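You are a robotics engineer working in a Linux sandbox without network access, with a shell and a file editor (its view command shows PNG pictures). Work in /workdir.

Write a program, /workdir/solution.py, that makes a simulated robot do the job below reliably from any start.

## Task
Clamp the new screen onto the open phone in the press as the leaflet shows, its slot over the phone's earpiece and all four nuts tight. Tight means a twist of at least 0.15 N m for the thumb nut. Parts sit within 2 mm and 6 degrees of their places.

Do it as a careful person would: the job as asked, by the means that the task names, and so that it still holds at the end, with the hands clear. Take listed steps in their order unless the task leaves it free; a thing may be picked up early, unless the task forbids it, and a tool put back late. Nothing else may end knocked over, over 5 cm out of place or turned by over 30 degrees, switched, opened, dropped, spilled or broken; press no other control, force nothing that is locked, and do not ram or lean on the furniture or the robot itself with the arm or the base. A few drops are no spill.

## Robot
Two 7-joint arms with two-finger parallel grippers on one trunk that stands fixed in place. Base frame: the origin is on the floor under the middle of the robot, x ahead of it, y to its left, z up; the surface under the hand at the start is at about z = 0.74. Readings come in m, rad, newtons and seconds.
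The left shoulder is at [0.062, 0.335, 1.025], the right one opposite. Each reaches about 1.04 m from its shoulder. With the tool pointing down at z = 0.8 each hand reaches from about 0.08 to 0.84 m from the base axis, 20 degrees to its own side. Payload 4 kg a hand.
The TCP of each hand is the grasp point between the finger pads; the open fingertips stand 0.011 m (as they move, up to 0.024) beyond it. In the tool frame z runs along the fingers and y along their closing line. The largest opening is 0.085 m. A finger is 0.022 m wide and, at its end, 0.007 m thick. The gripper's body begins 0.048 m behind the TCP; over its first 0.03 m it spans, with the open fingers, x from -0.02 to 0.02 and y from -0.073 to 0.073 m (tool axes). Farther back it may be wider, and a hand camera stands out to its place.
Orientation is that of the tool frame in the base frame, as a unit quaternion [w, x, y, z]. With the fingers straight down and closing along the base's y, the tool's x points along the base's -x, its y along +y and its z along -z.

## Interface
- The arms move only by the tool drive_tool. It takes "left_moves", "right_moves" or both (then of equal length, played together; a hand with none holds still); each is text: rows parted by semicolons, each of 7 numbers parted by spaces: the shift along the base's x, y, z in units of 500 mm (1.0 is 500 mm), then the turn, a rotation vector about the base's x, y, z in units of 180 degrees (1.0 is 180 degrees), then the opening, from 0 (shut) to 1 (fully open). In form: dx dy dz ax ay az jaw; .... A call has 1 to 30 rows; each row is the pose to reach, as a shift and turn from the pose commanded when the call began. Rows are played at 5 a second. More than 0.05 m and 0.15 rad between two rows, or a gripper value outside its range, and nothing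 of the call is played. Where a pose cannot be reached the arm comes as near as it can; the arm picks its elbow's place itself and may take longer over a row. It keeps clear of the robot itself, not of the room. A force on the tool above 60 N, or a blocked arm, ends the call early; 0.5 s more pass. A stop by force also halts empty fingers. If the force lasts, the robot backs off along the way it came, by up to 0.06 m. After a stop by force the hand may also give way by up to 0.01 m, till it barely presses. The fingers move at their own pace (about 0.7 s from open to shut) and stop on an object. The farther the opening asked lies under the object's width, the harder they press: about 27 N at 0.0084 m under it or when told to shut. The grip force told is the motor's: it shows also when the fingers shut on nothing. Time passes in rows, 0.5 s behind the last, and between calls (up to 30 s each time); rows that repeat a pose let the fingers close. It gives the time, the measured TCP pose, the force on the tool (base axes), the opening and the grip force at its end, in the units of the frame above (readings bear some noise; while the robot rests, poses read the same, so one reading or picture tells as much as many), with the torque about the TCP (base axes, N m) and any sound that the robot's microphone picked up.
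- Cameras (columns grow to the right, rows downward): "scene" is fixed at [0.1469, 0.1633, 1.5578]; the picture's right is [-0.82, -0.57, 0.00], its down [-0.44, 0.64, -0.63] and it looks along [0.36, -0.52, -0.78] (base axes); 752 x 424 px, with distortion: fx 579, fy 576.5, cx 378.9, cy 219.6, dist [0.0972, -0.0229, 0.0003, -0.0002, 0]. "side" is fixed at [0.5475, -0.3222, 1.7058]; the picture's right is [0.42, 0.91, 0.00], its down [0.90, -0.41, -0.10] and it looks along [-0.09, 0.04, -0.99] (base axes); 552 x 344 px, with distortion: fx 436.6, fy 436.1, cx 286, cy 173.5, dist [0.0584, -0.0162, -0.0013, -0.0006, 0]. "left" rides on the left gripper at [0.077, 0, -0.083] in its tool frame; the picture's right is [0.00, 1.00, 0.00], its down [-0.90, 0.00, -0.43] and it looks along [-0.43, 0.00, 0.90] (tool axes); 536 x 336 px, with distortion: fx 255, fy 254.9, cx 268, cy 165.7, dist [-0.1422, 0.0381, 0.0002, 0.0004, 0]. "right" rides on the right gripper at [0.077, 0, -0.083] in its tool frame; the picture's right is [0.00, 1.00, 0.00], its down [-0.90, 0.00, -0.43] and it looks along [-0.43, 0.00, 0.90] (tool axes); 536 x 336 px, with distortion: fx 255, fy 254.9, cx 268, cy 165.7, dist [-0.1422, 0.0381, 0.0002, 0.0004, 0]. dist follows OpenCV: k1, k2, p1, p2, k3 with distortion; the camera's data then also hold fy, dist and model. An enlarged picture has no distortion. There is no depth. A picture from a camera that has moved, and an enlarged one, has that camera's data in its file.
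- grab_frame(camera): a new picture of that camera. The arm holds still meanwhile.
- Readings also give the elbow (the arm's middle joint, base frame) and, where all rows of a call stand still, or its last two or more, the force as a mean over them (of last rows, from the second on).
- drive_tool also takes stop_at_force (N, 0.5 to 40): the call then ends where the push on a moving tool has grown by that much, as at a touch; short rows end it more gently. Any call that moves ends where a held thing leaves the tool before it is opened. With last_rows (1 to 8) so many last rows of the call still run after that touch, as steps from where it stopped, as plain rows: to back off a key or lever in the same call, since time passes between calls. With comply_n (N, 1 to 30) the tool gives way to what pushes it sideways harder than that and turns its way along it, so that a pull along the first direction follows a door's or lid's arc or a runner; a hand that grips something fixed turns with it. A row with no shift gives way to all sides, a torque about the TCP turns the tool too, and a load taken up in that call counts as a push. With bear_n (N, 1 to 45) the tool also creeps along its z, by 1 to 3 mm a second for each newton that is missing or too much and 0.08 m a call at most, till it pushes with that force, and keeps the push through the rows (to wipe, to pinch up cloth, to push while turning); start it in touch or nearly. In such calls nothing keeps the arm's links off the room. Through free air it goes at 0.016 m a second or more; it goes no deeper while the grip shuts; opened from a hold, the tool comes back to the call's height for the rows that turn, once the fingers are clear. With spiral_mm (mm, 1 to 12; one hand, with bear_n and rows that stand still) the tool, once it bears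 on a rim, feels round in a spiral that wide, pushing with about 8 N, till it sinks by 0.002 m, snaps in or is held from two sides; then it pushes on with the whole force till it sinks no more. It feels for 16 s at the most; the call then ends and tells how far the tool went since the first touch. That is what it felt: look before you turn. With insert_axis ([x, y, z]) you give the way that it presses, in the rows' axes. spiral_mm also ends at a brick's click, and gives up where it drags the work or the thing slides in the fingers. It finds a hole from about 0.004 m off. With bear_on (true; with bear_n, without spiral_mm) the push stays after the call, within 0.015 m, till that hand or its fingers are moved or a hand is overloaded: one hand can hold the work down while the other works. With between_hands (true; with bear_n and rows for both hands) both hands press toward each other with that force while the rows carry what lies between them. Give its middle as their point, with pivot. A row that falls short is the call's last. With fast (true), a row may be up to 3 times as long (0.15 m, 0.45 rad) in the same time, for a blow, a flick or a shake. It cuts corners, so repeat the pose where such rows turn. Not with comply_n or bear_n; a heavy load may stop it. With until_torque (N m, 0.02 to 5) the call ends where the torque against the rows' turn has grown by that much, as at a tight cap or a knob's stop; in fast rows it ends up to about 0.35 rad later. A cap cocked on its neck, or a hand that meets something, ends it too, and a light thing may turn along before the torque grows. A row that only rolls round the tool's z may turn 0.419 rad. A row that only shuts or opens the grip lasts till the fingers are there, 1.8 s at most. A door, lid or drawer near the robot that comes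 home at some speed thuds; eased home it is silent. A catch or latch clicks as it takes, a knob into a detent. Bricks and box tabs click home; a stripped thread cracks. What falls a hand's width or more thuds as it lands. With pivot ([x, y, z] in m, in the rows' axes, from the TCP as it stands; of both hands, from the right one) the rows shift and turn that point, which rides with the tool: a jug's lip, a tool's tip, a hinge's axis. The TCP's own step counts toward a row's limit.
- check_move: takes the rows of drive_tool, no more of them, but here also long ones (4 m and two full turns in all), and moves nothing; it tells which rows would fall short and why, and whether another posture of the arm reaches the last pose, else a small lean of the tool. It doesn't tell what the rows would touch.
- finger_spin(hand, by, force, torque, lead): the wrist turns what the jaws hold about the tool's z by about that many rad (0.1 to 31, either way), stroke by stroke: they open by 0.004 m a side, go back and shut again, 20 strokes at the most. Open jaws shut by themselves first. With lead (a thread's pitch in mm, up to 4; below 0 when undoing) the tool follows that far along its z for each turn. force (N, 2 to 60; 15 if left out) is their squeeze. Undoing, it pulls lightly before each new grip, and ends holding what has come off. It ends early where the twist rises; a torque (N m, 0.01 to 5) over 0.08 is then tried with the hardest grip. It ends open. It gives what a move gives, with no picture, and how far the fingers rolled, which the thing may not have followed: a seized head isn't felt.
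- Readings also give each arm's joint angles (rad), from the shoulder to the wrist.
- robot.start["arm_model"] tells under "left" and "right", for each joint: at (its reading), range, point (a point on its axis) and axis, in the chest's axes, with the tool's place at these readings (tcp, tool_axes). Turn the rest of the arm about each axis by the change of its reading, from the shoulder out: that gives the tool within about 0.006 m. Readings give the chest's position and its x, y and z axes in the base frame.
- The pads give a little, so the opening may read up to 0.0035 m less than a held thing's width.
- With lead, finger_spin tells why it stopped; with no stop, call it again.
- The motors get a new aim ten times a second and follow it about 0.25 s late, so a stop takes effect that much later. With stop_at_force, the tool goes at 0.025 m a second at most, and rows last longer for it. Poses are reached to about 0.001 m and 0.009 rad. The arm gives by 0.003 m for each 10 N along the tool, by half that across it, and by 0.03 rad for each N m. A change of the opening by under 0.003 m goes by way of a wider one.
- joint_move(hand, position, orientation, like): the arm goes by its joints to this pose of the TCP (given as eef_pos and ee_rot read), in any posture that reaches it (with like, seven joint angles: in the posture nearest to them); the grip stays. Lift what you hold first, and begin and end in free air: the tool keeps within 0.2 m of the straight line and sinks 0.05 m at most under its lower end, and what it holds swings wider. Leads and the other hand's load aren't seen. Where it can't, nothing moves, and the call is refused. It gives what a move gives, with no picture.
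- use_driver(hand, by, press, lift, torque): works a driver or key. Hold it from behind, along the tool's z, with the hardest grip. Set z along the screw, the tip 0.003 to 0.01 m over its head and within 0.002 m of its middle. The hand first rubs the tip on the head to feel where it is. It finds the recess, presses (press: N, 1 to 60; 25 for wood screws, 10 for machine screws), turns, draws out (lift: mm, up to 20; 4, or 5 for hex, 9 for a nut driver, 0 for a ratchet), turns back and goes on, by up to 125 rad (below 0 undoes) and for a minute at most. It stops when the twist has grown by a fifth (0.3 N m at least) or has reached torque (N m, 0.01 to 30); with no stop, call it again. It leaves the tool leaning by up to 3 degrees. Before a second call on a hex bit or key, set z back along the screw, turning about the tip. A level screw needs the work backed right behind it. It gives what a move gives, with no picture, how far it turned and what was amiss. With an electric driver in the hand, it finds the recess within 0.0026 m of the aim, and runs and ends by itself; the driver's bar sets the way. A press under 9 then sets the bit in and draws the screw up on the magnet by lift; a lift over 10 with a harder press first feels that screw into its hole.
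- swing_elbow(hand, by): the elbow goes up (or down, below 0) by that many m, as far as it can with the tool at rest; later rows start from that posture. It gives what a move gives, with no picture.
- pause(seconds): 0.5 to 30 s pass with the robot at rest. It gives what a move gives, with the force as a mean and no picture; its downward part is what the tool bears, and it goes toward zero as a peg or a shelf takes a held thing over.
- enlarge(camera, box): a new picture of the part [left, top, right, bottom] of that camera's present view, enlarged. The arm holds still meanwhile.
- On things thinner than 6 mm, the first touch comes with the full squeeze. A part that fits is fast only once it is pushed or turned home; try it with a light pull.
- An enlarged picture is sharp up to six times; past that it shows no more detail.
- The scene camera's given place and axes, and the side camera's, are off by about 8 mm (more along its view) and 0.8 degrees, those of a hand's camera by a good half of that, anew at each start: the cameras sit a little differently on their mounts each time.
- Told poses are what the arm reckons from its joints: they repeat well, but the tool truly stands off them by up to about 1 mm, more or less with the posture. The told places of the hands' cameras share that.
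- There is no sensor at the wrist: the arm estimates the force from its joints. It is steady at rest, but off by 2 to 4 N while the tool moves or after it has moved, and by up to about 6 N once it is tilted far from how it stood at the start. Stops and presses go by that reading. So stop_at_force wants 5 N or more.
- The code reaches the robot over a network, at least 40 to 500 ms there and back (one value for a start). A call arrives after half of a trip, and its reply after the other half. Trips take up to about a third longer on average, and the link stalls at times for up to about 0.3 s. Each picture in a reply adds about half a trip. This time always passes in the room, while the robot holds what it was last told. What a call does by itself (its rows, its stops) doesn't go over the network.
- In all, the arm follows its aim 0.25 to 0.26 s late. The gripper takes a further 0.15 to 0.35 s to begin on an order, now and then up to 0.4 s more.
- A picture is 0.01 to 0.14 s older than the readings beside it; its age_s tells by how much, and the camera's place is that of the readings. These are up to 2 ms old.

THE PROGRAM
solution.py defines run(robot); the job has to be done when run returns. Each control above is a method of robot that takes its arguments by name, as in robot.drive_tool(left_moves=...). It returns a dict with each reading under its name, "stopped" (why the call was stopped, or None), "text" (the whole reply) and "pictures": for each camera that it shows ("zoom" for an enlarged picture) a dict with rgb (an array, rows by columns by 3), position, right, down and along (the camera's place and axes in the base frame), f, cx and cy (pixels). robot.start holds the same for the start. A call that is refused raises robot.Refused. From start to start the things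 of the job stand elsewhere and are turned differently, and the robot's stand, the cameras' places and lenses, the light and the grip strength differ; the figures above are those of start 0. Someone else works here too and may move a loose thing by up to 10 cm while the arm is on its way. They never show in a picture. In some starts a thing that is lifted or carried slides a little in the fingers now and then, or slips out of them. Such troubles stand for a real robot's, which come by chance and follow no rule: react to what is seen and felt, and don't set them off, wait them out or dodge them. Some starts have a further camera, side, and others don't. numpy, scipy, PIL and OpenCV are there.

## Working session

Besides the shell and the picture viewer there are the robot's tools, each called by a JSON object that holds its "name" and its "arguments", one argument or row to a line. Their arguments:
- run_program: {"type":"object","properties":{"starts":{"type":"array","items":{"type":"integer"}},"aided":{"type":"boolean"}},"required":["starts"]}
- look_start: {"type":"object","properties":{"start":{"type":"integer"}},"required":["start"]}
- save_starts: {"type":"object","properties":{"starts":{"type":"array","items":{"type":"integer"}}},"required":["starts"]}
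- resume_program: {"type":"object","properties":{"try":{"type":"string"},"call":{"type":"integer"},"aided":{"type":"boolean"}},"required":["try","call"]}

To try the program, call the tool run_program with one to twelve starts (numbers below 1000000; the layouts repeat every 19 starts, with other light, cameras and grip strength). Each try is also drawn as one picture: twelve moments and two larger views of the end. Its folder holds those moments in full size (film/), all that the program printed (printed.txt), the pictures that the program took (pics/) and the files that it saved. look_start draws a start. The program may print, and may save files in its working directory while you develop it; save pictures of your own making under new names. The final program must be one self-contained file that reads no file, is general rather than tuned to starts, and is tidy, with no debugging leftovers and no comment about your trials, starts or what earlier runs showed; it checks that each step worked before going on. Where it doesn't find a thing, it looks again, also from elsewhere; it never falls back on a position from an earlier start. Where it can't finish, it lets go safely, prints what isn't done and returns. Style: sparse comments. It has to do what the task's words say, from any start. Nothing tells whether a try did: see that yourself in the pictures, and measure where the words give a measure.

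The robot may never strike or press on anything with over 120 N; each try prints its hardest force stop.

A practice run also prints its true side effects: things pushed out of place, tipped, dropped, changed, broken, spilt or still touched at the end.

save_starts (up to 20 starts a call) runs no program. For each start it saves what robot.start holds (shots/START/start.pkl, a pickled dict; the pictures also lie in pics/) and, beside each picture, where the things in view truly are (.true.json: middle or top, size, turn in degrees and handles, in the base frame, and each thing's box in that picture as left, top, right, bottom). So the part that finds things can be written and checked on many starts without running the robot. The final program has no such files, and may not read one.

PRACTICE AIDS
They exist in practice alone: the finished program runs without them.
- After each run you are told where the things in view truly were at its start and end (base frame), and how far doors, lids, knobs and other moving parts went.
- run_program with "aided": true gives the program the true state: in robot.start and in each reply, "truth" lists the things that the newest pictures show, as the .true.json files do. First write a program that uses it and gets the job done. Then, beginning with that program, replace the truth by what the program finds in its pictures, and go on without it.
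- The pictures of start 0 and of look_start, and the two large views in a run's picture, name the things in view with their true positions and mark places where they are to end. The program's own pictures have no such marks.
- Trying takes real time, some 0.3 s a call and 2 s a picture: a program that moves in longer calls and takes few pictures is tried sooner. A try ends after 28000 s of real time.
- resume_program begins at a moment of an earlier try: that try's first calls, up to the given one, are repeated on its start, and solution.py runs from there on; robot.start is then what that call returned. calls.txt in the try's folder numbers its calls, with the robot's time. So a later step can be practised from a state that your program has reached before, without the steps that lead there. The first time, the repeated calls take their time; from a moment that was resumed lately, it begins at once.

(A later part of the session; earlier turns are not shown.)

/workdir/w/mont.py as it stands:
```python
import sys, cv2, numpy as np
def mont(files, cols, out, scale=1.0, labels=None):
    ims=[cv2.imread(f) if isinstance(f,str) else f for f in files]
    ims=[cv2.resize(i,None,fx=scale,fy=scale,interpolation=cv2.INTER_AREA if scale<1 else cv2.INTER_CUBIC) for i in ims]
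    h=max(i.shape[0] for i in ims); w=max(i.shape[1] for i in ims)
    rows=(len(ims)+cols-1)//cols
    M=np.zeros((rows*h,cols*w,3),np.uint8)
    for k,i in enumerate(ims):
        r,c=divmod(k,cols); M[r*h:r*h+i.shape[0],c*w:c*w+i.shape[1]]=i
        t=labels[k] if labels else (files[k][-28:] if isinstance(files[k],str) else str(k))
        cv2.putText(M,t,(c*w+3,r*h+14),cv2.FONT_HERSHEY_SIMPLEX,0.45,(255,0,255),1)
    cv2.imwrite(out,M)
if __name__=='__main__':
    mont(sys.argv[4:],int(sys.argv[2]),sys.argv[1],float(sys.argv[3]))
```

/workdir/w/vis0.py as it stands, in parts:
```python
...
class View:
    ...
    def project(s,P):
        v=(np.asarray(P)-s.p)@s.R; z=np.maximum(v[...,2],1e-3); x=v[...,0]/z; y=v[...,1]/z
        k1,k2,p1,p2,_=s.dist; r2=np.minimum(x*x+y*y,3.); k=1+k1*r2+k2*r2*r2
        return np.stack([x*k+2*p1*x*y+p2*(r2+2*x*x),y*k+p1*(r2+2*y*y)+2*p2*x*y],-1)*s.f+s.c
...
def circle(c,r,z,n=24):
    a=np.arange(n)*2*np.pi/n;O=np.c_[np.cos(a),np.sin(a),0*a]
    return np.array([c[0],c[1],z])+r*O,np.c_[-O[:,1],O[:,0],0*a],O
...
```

```bash
cd /workdir; python3 - <<'E'
import pickle,json,glob,numpy as np
np.set_printoptions(precision=3,suppress=True,linewidth=220)
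B=pickle.load(open('w/bench.pkl','rb')); print(type(B), B if len(str(B))<1500 else str(B)[:1500])
for s in range(19):
    st=pickle.load(open(f'shots/{s}/start.pkl','rb'))
    print(s,np.array(st['left_eef_pos']),np.array(st['right_eef_pos']),np.array(st['left_joint angles']).round(1),np.array(st['right_joint angles']).round(1),np.array(st['left_elbow']),np.array(st['right_elbow']),list(st['pictures']))
print(st['arm_model']['right']); print(st['arm_model']['left'])
E
```

```text
<class 'dict'> {0: (array([ 0.557, -0.197,  0.744]), np.float64(0.0)), 1: (array([ 0.607, -0.297,  0.744]), np.float64(0.0)), 2: (array([ 0.457, -0.297,  0.744]), np.float64(0.0)), 3: (array([ 0.557, -0.297,  0.744]), np.float64(0.0)), 4: (array([ 0.657, -0.197,  0.744]), np.float64(0.0)), 5: (array([ 0.657, -0.197,  0.744]), np.float64(0.0)), 6: (array([ 0.657, -0.197,  0.744]), np.float64(0.0)), 7: (array([ 0.657, -0.197,  0.744]), np.float64(0.0)), 8: (array([0.675, 0.326, 0.744]), np.float64(0.7853981633974483)), 9: (array([ 0.557, -0.247,  0.744]), np.float64(0.0)), 10: (array([ 0.557, -0.247,  0.744]), np.float64(0.0)), 11: (array([ 0.557, -0.197,  0.744]), np.float64(0.0)), 12: (array([ 0.507, -0.197,  0.744]), np.float64(0.0)), 13: (array([ 0.507, -0.297,  0.744]), np.float64(0.0)), 14: (array([ 0.457, -0.297,  0.744]), np.float64(0.0)), 15: (array([ 0.657, -0.197,  0.744]), np.float64(0.0)), 16: (array([ 0.607, -0.297,  0.744]), np.float64(0.0)), 17: (array([ 0.657, -0.197,  0.744]), np.float64(0.0)), 18: (array([ 0.557, -0.197,  0.744]), np.float64(0.0))}
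0 [0.543 0.015 1.067] [ 0.327 -0.324  1.074] [ 0.5  0.7 -0.3  0.8  0.2  1.7  2.5] [-1.8 -0.5 -1.1  1.8 -0.5  1.6 -2.4] [0.304 0.217 1.349] [ 0.096 -0.11   1.382] ['scene', 'right', 'left', 'side']
1 [ 0.376 -0.005  1.003] [ 0.297 -0.455  1.013] [ 0.5  0.4 -0.4  1.5  0.2  1.3  2.2] [-0.6 -0.  -0.1  2.  -0.   1.2 -2.6] [0.213 0.247 1.408] [ 0.04  -0.322  1.445] ['scene', 'right', 'left', 'side']
2 [ 0.543 -0.02   1.07 ] [ 0.368 -0.493  1.003] [ 0.6  0.8 -0.2  0.7  0.1  1.7  2.5] [-0.   0.1  0.5  1.9 -0.1  1.2 -2.5] [0.304 0.179 1.333] [ 0.126 -0.337  1.44 ] ['scene', 'right', 'left', 'side']
3 [ 0.373 -0.046  1.044] [ 0.391 -0.466  1.017] [ 1.   0.4  0.2  1.3 -0.1  1.4  2.3] [ 0.4  0.2  0.9  1.8 -0.2  1.2 -2.5] [0.165 0.183 1.405] [ 0.144 -0.306  1.437] ['scene', 'right', 'left', 'side']
4 [ 0.376 -0.009  1.011] [ 0.307 -0.342  1.086] [ 0.6  0.4 -0.3  1.5  0.1  1.3  2.2] [-1.7 -0.5 -1.   1.8 -0.4  1.6 -2.3] [0.205 0.24  1.409] [ 0.083 -0.122  1.39 ] ['scene', 'right', 'left', 'side']
5 [0.495 0.522 1.01 ] [ 0.326 -0.325  1.018] [-0.   0.5  0.6  1.4 -0.3  1.3 -2.5] [-1.8 -0.5 -1.2  2.  -0.5  1.4 -2.4] [0.251 0.339 1.399] [ 0.098 -0.116  1.385] ['scene', 'right', 'left', 'side']
6 [0.541 0.05  1.091] [ 0.51  -0.423  1.058] [ 0.4  0.6 -0.3  0.8  0.2  1.7  2.5] [ 0.5  0.5  1.1  1.4 -0.4  1.5 -2.5] [0.289 0.234 1.364] [ 0.251 -0.246  1.391] ['scene', 'right', 'left', 'side']
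7 [ 0.376 -0.008  1.099] [ 0.441 -0.422  1.085] [ 0.8  0.4 -0.1  1.2  0.   1.5  2.3] [ 0.7  0.4  1.3  1.5 -0.3  1.5 -2.5] [0.173 0.232 1.418] [ 0.183 -0.243  1.418] ['scene', 'right', 'left', 'side']
8 [0.479 0.499 1.004] [ 0.373 -0.05   1.054] [ 0.1  0.4  0.7  1.5 -0.3  1.3 -2.5] [ 0.6  0.3 -0.2  1.5  0.   1.4  2.4] [0.238 0.32  1.406] [ 0.157 -0.269  1.43 ] ['scene', 'right', 'left', 'side']
9 [ 0.374 -0.037  1.061] [ 0.295 -0.457  1.059] [ 0.9  0.4  0.1  1.3 -0.1  1.4  2.3] [-0.9 -0.1 -0.4  1.9 -0.   1.3 -2.6] [0.165 0.194 1.409] [ 0.031 -0.302  1.444] ['scene', 'right', 'left', 'side']
10 [ 0.375 -0.037  1.053] [ 0.31  -0.341  1.027] [ 0.9  0.4  0.1  1.3 -0.   1.4  2.3] [-1.8 -0.5 -1.1  2.  -0.5  1.4 -2.3] [0.17  0.198 1.409] [ 0.098 -0.112  1.383] ['scene', 'right', 'left', 'side']
11 [ 0.455 -0.067  1.105] [ 0.276 -0.366  1.103] [ 0.8  0.6  0.1  0.8 -0.   1.7  2.4] [-1.4 -0.4 -0.8  1.8 -0.3  1.6 -2.4] [0.236 0.153 1.364] [ 0.033 -0.169  1.413] ['scene', 'right', 'left', 'side']
12 [ 0.455 -0.065  1.088] [ 0.313 -0.338  1.008] [ 0.9  0.6  0.2  0.9 -0.1  1.7  2.4] [-1.8 -0.5 -1.1  2.  -0.5  1.4 -2.3] [0.226 0.147 1.366] [ 0.1   -0.116  1.385] ['scene', 'right', 'left', 'side']
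13 [ 0.452 -0.081  1.061] [ 0.382 -0.451  1.056] [ 0.8  0.6  0.   0.9 -0.   1.6  2.4] [ 0.2  0.1  0.6  1.7 -0.1  1.3 -2.7] [0.236 0.146 1.36 ] [ 0.102 -0.33   1.444] ['scene', 'right', 'left', 'side']
14 [ 0.374 -0.043  1.022] [ 0.261 -0.378  1.071] [ 1.   0.4  0.2  1.4 -0.1  1.3  2.3] [-1.4 -0.4 -0.7  2.  -0.2  1.5 -2.4] [0.166 0.182 1.404] [ 0.021 -0.178  1.415] ['scene', 'right', 'left', 'side']
15 [0.375 0.033 1.034] [ 0.464 -0.422  1.021] [ 0.7  0.3 -0.1  1.5  0.   1.3  2.4] [ 0.4  0.4  0.9  1.6 -0.3  1.3 -2.6] [0.164 0.252 1.425] [ 0.201 -0.273  1.417] ['scene', 'right', 'left', 'side']
16 [ 0.454 -0.071  1.05 ] [ 0.495 -0.504  1.073] [ 0.8  0.6  0.   1.  -0.   1.6  2.4] [ 0.1  0.4  0.8  1.3 -0.3  1.5 -2.5] [0.235 0.154 1.365] [ 0.244 -0.314  1.403] ['scene', 'right', 'left', 'side']
17 [0.376 0.008 1.002] [ 0.48  -0.404  1.031] [ 0.8  0.4 -0.   1.5  0.   1.2  2.3] [ 0.7  0.6  1.4  1.6 -0.6  1.5 -2.4] [0.176 0.227 1.416] [ 0.253 -0.188  1.371] ['scene', 'right', 'left', 'side']
18 [0.542 0.038 1.072] [ 0.301 -0.348  1.059] [ 0.4  0.7 -0.4  0.9  0.2  1.6  2.5] [-1.7 -0.5 -1.   1.9 -0.4  1.5 -2.4] [0.301 0.238 1.357] [ 0.072 -0.135  1.398] ['scene', 'right', 'left', 'side']
{'at': [-1.6722, -0.46949, -0.99414, 1.9347, -0.39113, 1.48283, -2.37068], 'range': [[-3.05433, 3.05433], [-2.19911, 2.19911], [-3.05433, 3.05433], [0.03491, 2.53073], [-3.05433, 3.05433], [-2.04204, 2.04204], [-3.05433, 3.05433]], 'point': [[0.06, -0.33, -0.1284], [0.0547, -0.3295, 0.0], [0.0579, -0.2341, 0.1876], [0.0715, -0.1351, 0.3728], [0.2249, -0.2748, 0.3523], [0.301, -0.348, 0.3431], [0.3013, -0.3479, 0.1756]], 'axis': [[0.0, 0.0, 1.0], [0.9949, -0.1013, 0.0], [-0.0458, -0.4501, -0.8918], [0.6182, 0.6885, -0.3792], [-0.717, 0.6916, 0.0869], [0.6943, 0.7197, 0.0006], [-0.0011, 0.0003, 1.0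]], 'slides': [False, False, False, False, False, False, False], 'tcp': [0.3014, -0.3479, 0.0336], 'tool_axes': [[-1.0, -0.0035, -0.0011], [-0.0035, 1.0, -0.0003], [0.0011, -0.0003, -1.0]]}
{'at': [0.38642, 0.66497, -0.37978, 0.86586, 0.23073, 1.64358, 2.46667], 'range': [[-3.05433, 3.05433], [-2.19911, 2.19911], [-3.05433, 3.05433], [0.03491, 2.53073], [-3.05433, 3.05433], [-2.04204, 2.04204], [-3.05433, 3.05433]], 'point': [[0.06, 0.33, -0.1284], [0.062, 0.335, 0.0], [0.1847, 0.292, 0.1656], [0.301, 0.2382, 0.3326], [0.4595, 0.1038, 0.3494], [0.5419, 0.0378, 0.3571], [0.5418, 0.0374, 0.1897]], 'axis': [[0.0, 0.0, -1.0], [0.3769, 0.9263, 0.0], [0.5715, -0.2326, 0.7869], [0.6203, 0.7502, -0.2288], [0.7795, -0.6221, 0.0735], [0.6238, 0.7816, -0.0008], [0.0001, -0.0011, -1.0]], 'slides': [False, False, False, False, False, False, False], 'tcp': [0.5419, 0.0373, 0.0476], 'tool_axes': [[-1.0, -0.0013, -0.0001], [-0.0013, 1.0, -0.0011], [0.0001, -0.0011, -1.0]]}
```

```bash
cd /workdir; python3 - <<'E'
import pickle,sys
sys.path.insert(0,'w')
from mont import mont
from vis0 import *
S=pickle.load(open('runs/006_start9/shots.pkl','rb'))
ims=[]
for i in (18,19):
    tag,pic,last=S[i]; v=View(pic,half=0.5); im=pic['rgb'][:,:,::-1].copy()
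    q=last['right_ee_rot']; R=Rot.from_quat([*q[1:],q[0]]).as_matrix(); p=np.array(last['right_eef_pos'])
    ax=(0,2) if i==19 else (0,2)
    for x in np.arange(-0.12,0.121,0.02):
        for z in np.arange(-0.2,0.021,0.02):
            u=v.project(p+R@[x,0,z]); cv2.circle(im,tuple(np.round(u).astype(int)),2 if abs(x)<1e-6 or abs(z)<1e-6 or abs(z+.1)<1e-6 or abs(abs(x)-.1)<1e-6 else 1,(255,0,255),-1)
    ims.append(im)
mont(ims,2,'w/a.png',1.2,['a','b'])
E
```

```text
(no output)
```

View /workdir/w/a.png

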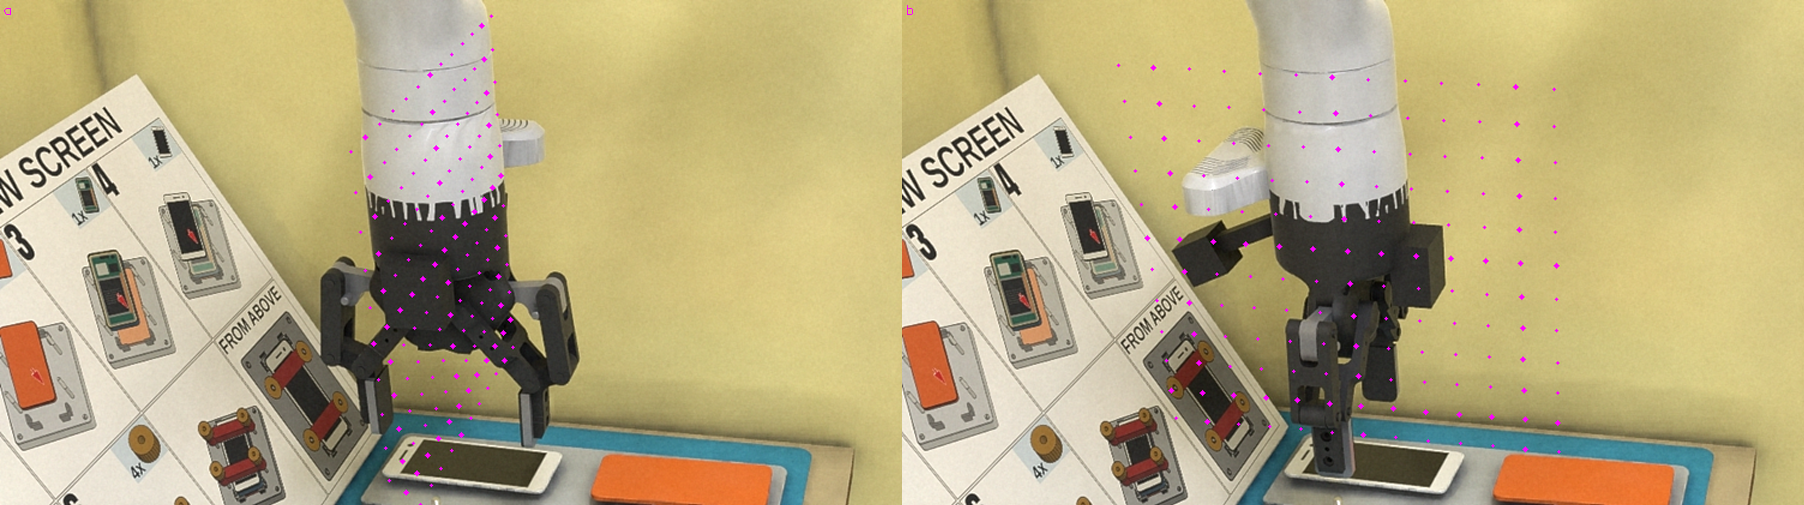

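```bash
cd /workdir; cat > w/truth.py <<'E'
import json,glob,numpy as np
def things(s):
    out=[]
    for k in (s%19,s%19+19):
      for f in glob.glob(f'/workdir/shots/{k}/pics/*.true.json'):
        for t in json.load(open(f))['things']:
            if 'centre' in t and not any(o['name']==t['name'] and np.linalg.norm(np.subtract(o['centre'],t['centre']))<0.004 for o in out): out.append(t)
    return out
def press(s):
    import pickle
    p,yaw=pickle.load(open('/workdir/w/bench.pkl','rb'))[s%19]
    c,sn=np.cos(yaw),np.sin(yaw); R=np.array([[c,-sn],[sn,c]])
    return np.r_[p[:2]+R@[0.0135,-0.0577],0.754],float(yaw)
E
python3 - <<'E'
import sys; sys.path.insert(0,'w')
from truth import *
for s in range(19):
    P,yaw=press(s); c,sn=np.cos(yaw),np.sin(yaw); R=np.array([[c,-sn],[sn,c]])
    L=[]
    for n,a in (('press pad','pad'),('new screen','scr'),('open phone','ph'),('pressure bar','bar'),('thumb nut','nut'),('long parts mat','mat')):
        for t in things(s):
            if t['name']==n:
                q=(np.array(t['centre'][:2])-P[:2])@R*1000; y=(t['yaw']-np.degrees(yaw)+(0 if a=='bar' else 90)+180)%360-180
                L.append('%s(%d,%d%s)'%(a,q[0],q[1],'' if a=='nut' else ',%d'%y))
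    print(s,P[:2].round(3),' '.join(L))
E
```

```text
0 [ 0.57  -0.255] pad(-136,-164,6) scr(15,-154,2) ph(-170,57,-95) bar(-34,92,175) bar(82,101,97) nut(56,216) nut(32,155) nut(-129,-38) nut(-44,229) mat(-60,-159,4)
1 [ 0.62  -0.355] pad(-132,-162,0) scr(18,-168,-4) ph(-118,252,-1) bar(10,98,-163) bar(55,221,52) nut(-173,5) nut(-163,144) nut(-91,-8) nut(-147,91) mat(-57,-165,-2)
2 [ 0.471 -0.355] pad(-129,-152,1) scr(22,-155,-3) ph(-82,161,179) bar(17,180,-78) bar(76,187,-85) nut(-189,63) nut(-155,239) nut(-131,78) nut(-146,-11) mat(-53,-154,-1)
3 [ 0.57  -0.355] pad(-116,-148,-1) scr(34,-157,-5) ph(-64,133,8) bar(-106,243,145) bar(54,210,-97) nut(-129,-14) nut(-103,45) nut(-139,-60) nut(-186,217) mat(-40,-153,-3)
4 [ 0.67  -0.255] pad(-126,-155,-2) scr(25,-165,-6) ph(-79,191,134) bar(19,203,79) bar(86,124,-96) nut(-122,93) nut(-79,72) nut(-142,-4) nut(-171,-53)
5 [ 0.67  -0.255] pad(-129,-164,6) scr(22,-153,2) ph(-103,149,-93) bar(-13,117,-116) bar(77,136,-104) nut(-180,-53) nut(-176,78) nut(-62,276) nut(64,263) mat(-53,-158,4)
6 [ 0.67  -0.255] pad(-136,-113,2) scr(15,-113,-2) ph(-126,169,101) bar(-15,122,114) bar(68,120,103) nut(-93,5) nut(-146,31) nut(-193,70) nut(53,247) mat(-60,-113,0)
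7 [ 0.67  -0.255] pad(-177,-158,1) scr(-25,-160,-3) ph(-158,115,5) bar(-48,154,-78) bar(19,168,-91) nut(-204,0) nut(-155,11) nut(-184,-73) nut(-155,259) mat(-101,-159,-1)
8 [0.726 0.295] pad(-141,-164,2) scr(10,-165,-2) ph(-3,103,-175) bar(-29,218,34) bar(-189,37,-104) nut(-141,236) nut(-119,137) nut(-56,-74) nut(-179,142)
9 [ 0.57  -0.305] pad(-111,-142,2) scr(40,-142,-2) ph(-65,247,162) bar(66,130,87) bar(-129,13,-126) nut(-110,148) nut(-170,159) nut(-202,-48) nut(-17,139) mat(-35,-142,0)
10 [ 0.57  -0.305] pad(-119,-166,6) scr(32,-156,2) ph(-91,256,-174) bar(16,227,-80) bar(67,115,-91) nut(-41,114) nut(-131,-51) nut(-157,77) nut(10,136) mat(-43,-161,4)
11 [ 0.57  -0.255] pad(-135,-162,2) scr(16,-162,-2) ph(-108,124,-151) bar(26,226,-154) bar(31,80,175) nut(85,149) nut(-136,-14) nut(-191,-9) nut(-111,-62) mat(-59,-162,0)
12 [ 0.52  -0.255] pad(-131,-128,-6) scr(18,-150,-10) ph(-130,194,-90) bar(31,125,-91) bar(78,171,-92) nut(-33,247) nut(-163,31) nut(-139,92) nut(-68,100) mat(-56,-139,-8)
13 [ 0.52  -0.355] pad(-129,-153,3) scr(22,-149,-1) ph(-141,192,-153) bar(47,180,37) bar(-34,121,93) nut(-170,40) nut(90,-64) nut(-158,-13) nut(-31,271) mat(-53,-151,1)
14 [ 0.471 -0.355] pad(-116,-153,3) scr(35,-152,-1) ph(-126,123,2) bar(14,132,-93) bar(95,170,-96) nut(-172,211) nut(-98,272) nut(-106,-1) nut(-48,199) mat(-40,-152,1)
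15 [ 0.67  -0.255] pad(-127,-125,4) scr(24,-119,0) ph(-98,131,-2) bar(51,173,-138) bar(-114,17,-103) nut(-5,92) nut(-28,192) nut(-184,34) nut(-153,202) mat(-51,-122,2)
16 [ 0.62  -0.355] pad(-124,-132,-5) scr(26,-152,-9) ph(-125,203,-34) bar(5,162,-94) bar(78,163,-106) nut(0,255) nut(72,259) nut(-125,17) nut(-150,65) mat(-49,-142,-7)
17 [ 0.67  -0.255] pad(-124,-120,4) scr(27,-114,0) ph(-76,120,5) bar(-64,249,12) bar(55,105,-34) nut(-102,45) nut(-111,191) nut(-149,27) nut(-25,192) mat(-48,-117,2)
18 [ 0.57  -0.255] pad(-111,-120,0) scr(40,-125,-4) ph(-134,103,-5) bar(57,115,-90) bar(-70,255,13) nut(-12,87) nut(-153,-27) nut(-124,27) nut(-120,185) mat(-35,-122,-2)
```

```bash
mkdir -p /workdir/src; cd /workdir; cat > src/a_base.py <<'E'
"""Clamp a new screen onto an open phone in a four-stud press, with one arm and its hand camera.

Poses are 4x4 matrices. The press frame lies on the plate's top, x toward the leaflet.
A part's frame lies in the middle of its underside, x along its length, toward the earpiece.
"""
import itertools

import cv2
import numpy as np
from scipy.ndimage import map_coordinates
from scipy.spatial.transform import Rotation

MM = 1e-3
TABLE = 0.74
PLATE_HEIGHT = 14 * MM
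PLATE = np.array([77.7, 61.75]) * MM
STUD_X, STUD_Y, STUD_TOP = 34.2 * MM, 42.25 * MM, 34 * MM
MAX_OPENING = 0.085
REACH = 0.718
WRIST = 0.31
UP = np.array([0.0, 0.0, 1.0])


class Trouble(Exception):
    """A step that cannot be finished."""


def pose(p=(0, 0, 0), turn=(0, 0, 0)):
    T = np.eye(4)
    T[:3, :3] = cv2.Rodrigues(np.asarray(turn, float))[0]
    T[:3, 3] = p
    return T


def flat(x, y, z, yaw=0.0):
    return pose((x, y, z), (0, 0, yaw))


def inv(T):
    out = np.eye(4)
    out[:3, :3] = T[:3, :3].T
    out[:3, 3] = -T[:3, :3].T @ T[:3, 3]
    return out


def apply(T, P):
    return np.asarray(P) @ T[:3, :3].T + T[:3, 3]


def raised(T, dz):
    return pose((0, 0, dz)) @ T


def rotvec(R):
    return Rotation.from_matrix(R[:3, :3]).as_rotvec()


def yaw_of(T):
    return np.arctan2(-T[0, 1], T[1, 1])


def tilt_of(T):
    return np.arccos(min(1.0, abs(T[2, 2])))


def unit(v):
    return v / (np.linalg.norm(v, axis=-1, keepdims=True) + 1e-12)


def ramp(x, low, high):
    return np.clip((x - low) / (high - low), 0, 1)


def fingertip(opening):
    """How far the fingertips stand beyond the TCP; they swing on parallel links."""
    return np.sqrt(0.05715 ** 2 - (0.03706 - (MAX_OPENING - opening) / 2) ** 2) - 0.0327


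DOWN = pose(turn=(0, np.pi, 0))
CAMERA = pose((0.077, 0, -0.083))
CAMERA[:3, :3] = np.array([[0, 1, 0], [-0.902, 0, -0.4317], [-0.4317, 0, 0.902]]).T
E
cat > src/b_view.py <<'E'


class View:
    """A picture with its camera; tool is the TCP's pose if the camera rides on the hand."""

    def __init__(self, picture, tool=None, opening=None, mount=np.eye(4)):
        self.rgb = np.ascontiguousarray(picture["rgb"])
        self.size = np.array(self.rgb.shape[1::-1])
        u, _, vt = np.linalg.svd(np.array([picture[k] for k in ("right", "down", "along")], float).T)
        self.told = pose(picture["position"])
        self.told[:3, :3] = u @ vt
        self.T = self.told @ mount
        self.f = np.array([picture["f"], picture.get("fy", picture["f"])], float)
        self.c = np.array([picture["cx"], picture["cy"]], float) - 0.5
        self.dist = np.array(picture.get("dist", np.zeros(5)), float)
        self.free = np.ones(self.rgb.shape[:2], np.uint8)
        self.tool = tool
        if tool is not None:
            self.hide_fingers(opening)

    def hide_fingers(self, opening):
        half, tip = opening / 2, fingertip(opening)
        pad = [(0.0115, half - 0.0005, tip), (0.0115, half + 0.008, tip), (0.0115, half + 0.014, tip - 0.012),
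               (0.0115, half - 0.0005, tip - 0.038), (0.0115, half + 0.014, tip - 0.038)]
        link = [(0.019, half + 0.004, tip - 0.03), (0.016, half + 0.027, tip - 0.03), (0.02, 0.075, -0.05),
                (0.02, half - 0.004, tip - 0.045), (0.02, 0.0, -0.047)]
        for side, corners in itertools.product((-1, 1), (pad, link)):
            P = np.vstack([np.array(corners) * [sx, side, 1] for sx in (-1, 1)])
            uv = np.round(self.project(apply(self.tool, P))).astype(np.int32)
            cv2.fillConvexPoly(self.free, cv2.convexHull(uv), 0)

    def project(self, P):
        v = (np.asarray(P) - self.T[:3, 3]) @ self.T[:3, :3]
        xy = v[..., :2] / np.maximum(v[..., 2:], 1e-3)
        if self.dist.any():
            x, y = xy[..., 0], xy[..., 1]
            k1, k2, p1, p2 = self.dist[:4]
            r2 = np.minimum(x * x + y * y, 3.0)
            k = 1 + k1 * r2 + k2 * r2 * r2
            xy = np.stack([x * k + 2 * p1 * x * y + p2 * (r2 + 2 * x * x),
                           y * k + p1 * (r2 + 2 * y * y) + 2 * p2 * x * y], -1)
        return np.clip(xy * self.f + self.c, -1e4, 1e4)

    def sees(self, uv, border=2):
        inside = ((uv >= border) & (uv < self.size - 1 - border)).all(-1)
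        at = np.clip(np.round(uv), 0, self.size - 1).astype(int)
        return inside & (self.free[at[..., 1], at[..., 0]] > 0)

    def scale(self, point):
        """Pixels per metre at a point."""
        return self.f[0] / np.linalg.norm(point - self.T[:3, 3])

    def along_ray(self, point, z):
        eye = self.T[:3, 3]
        return eye + (point - eye) * (z - eye[2]) / (point[2] - eye[2])


class Map:
    """A view laid flat on the xy plane of a frame; rows run along x, columns along y."""

    def __init__(self, view, frame, low, high, cell):
        self.view, self.frame, self.low, self.cell = view, frame, np.array(low), cell
        x, y = np.meshgrid(np.arange(low[0], high[0], cell), np.arange(low[1], high[1], cell), indexing="ij")
        self.points = apply(frame, np.stack([x, y, 0 * x], -1))
        uv = view.project(self.points).astype(np.float32)
        blur = max(0.3, 0.4 * cell * view.scale(self.points.mean((0, 1))))
        smooth = cv2.GaussianBlur(view.rgb.astype(np.float32), (0, 0), blur)
        self.seen = view.sees(uv)
        self.rgb = cv2.remap(smooth, uv[..., 0], uv[..., 1], cv2.INTER_LINEAR) * self.seen[..., None]
E
cat > w/t1.py <<'E'
import sys,pickle; sys.path.insert(0,'w')
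exec(open('src/a_base.py').read()+open('src/b_view.py').read())
from truth import *
from mont import mont
import colorsys
rows=[]
for s in list(range(38))+[46]:
    st=pickle.load(open(f'shots/{s}/start.pkl','rb')); P,yaw=press(s)
    best=None
    for c,pic in st['pictures'].items():
        tool=None
        if c in('left','right'):
            q=st[c+'_ee_rot']; tool=pose(st[c+'_eef_pos'],Rotation.from_quat([*q[1:],q[0]]).as_rotvec())
        v=View(pic,tool,0.085); m=Map(v,flat(*P,yaw),(-.25,-.26),(.15,.34),0.0025)
        r,g,b=m.rgb.transpose(2,0,1); bl=((b-r)/(b+r+20)>0.25).sum()
        if c in('left','right') and (best is None or bl>best[0]): best=(bl,m.rgb[::-1,::-1,::-1].astype(np.uint8),'%d %s'%(s,c))
    rows.append(best)
mont([r[1] for r in rows],8,'w/a.png',1,[r[2] for r in rows])
E
python3 w/t1.py
```

```text
(no output)
```

View /workdir/w/a.png

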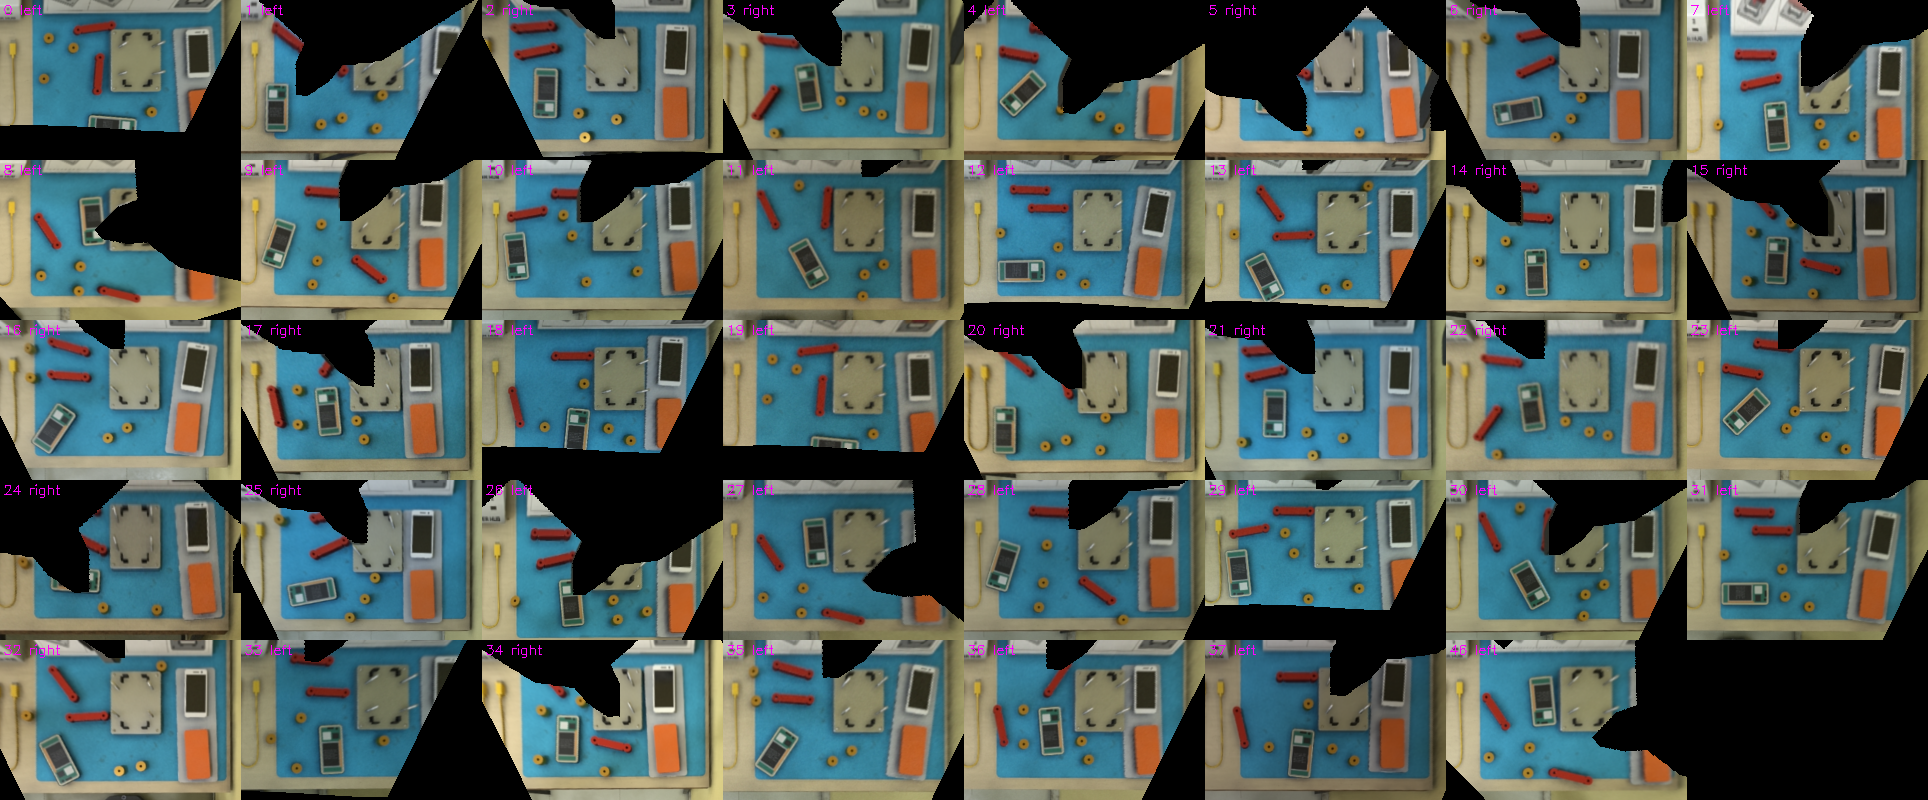

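```bash
cd /workdir; sed -i 's/return np.r_\[p\[:2\]+R@\[0.0135,-0.0577\],0.754\]/return np.r_[p[:2]+R@[0.0135-0.05*(s%19==7),-0.0577],0.754]/' w/truth.py; cat > w/t2.py <<'E'
import sys,pickle; sys.path.insert(0,'w')
exec(open('src/a_base.py').read()+open('src/b_view.py').read())
from truth import *
np.set_printoptions(precision=2,suppress=True,linewidth=200)
D={}
for s in list(range(38))+[46]:
    st=pickle.load(open(f'shots/{s}/start.pkl','rb')); P,yaw=press(s)
    for c in ('left','right'):
        q=st[c+'_ee_rot']; tool=pose(st[c+'_eef_pos'],Rotation.from_quat([*q[1:],q[0]]).as_rotvec())
        v=View(st['pictures'][c],tool,0.085)
        def col(n,p):
            uv=v.project(np.array(p))
            if v.sees(uv,10): D.setdefault(n,[]).append(v.rgb[int(uv[1]),int(uv[0])-1:int(uv[0])+2].mean(0))
        F=flat(*P,yaw); col('plate',P); col('wood',apply(F,[-.05,.37,-.014])); col('mat',apply(F,[-.09,-.075,-.012]))
        for t in things(s):
            if t['name'] in('press pad','new screen','long parts mat'): col(t['name'],t['centre'])
pct=lambda a:np.percentile(a,[0,10,50,90,100],axis=0).T
for n,a in D.items():
    a=np.array(a); h=cv2.cvtColor((a[None]/255).astype(np.float32),cv2.COLOR_RGB2HSV)[0]; print(n,len(a),*pct(h))
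E
python3 w/t2.py
```

```text
plate 61 [41.5  47.31 57.24 78.82 95.45] [0.08 0.15 0.23 0.29 0.37] [0.4  0.47 0.54 0.6  0.64]
wood 63 [30.21 41.12 45.71 53.58 89.49] [0.12 0.19 0.26 0.37 0.51] [0.47 0.59 0.7  0.8  1.  ]
mat 71 [ 35.29 189.14 194.49 198.89 220.85] [0.01 0.12 0.63 0.68 0.73] [0.32 0.39 0.53 0.61 0.73]
new screen 61 [42.   47.03 52.5  64.   98.57] [0.04 0.26 0.37 0.46 0.51] [0.13 0.14 0.17 0.21 0.32]
long parts mat 61 [ 15.53  25.47  80.   186.92 205.57] [0.02 0.04 0.08 0.23 0.77] [0.35 0.44 0.53 0.67 0.95]
press pad 65 [20.29 21.1  22.09 23.01 26.91] [0.74 0.76 0.79 0.82 0.84] [0.54 0.62 0.7  0.81 1.  ]
```

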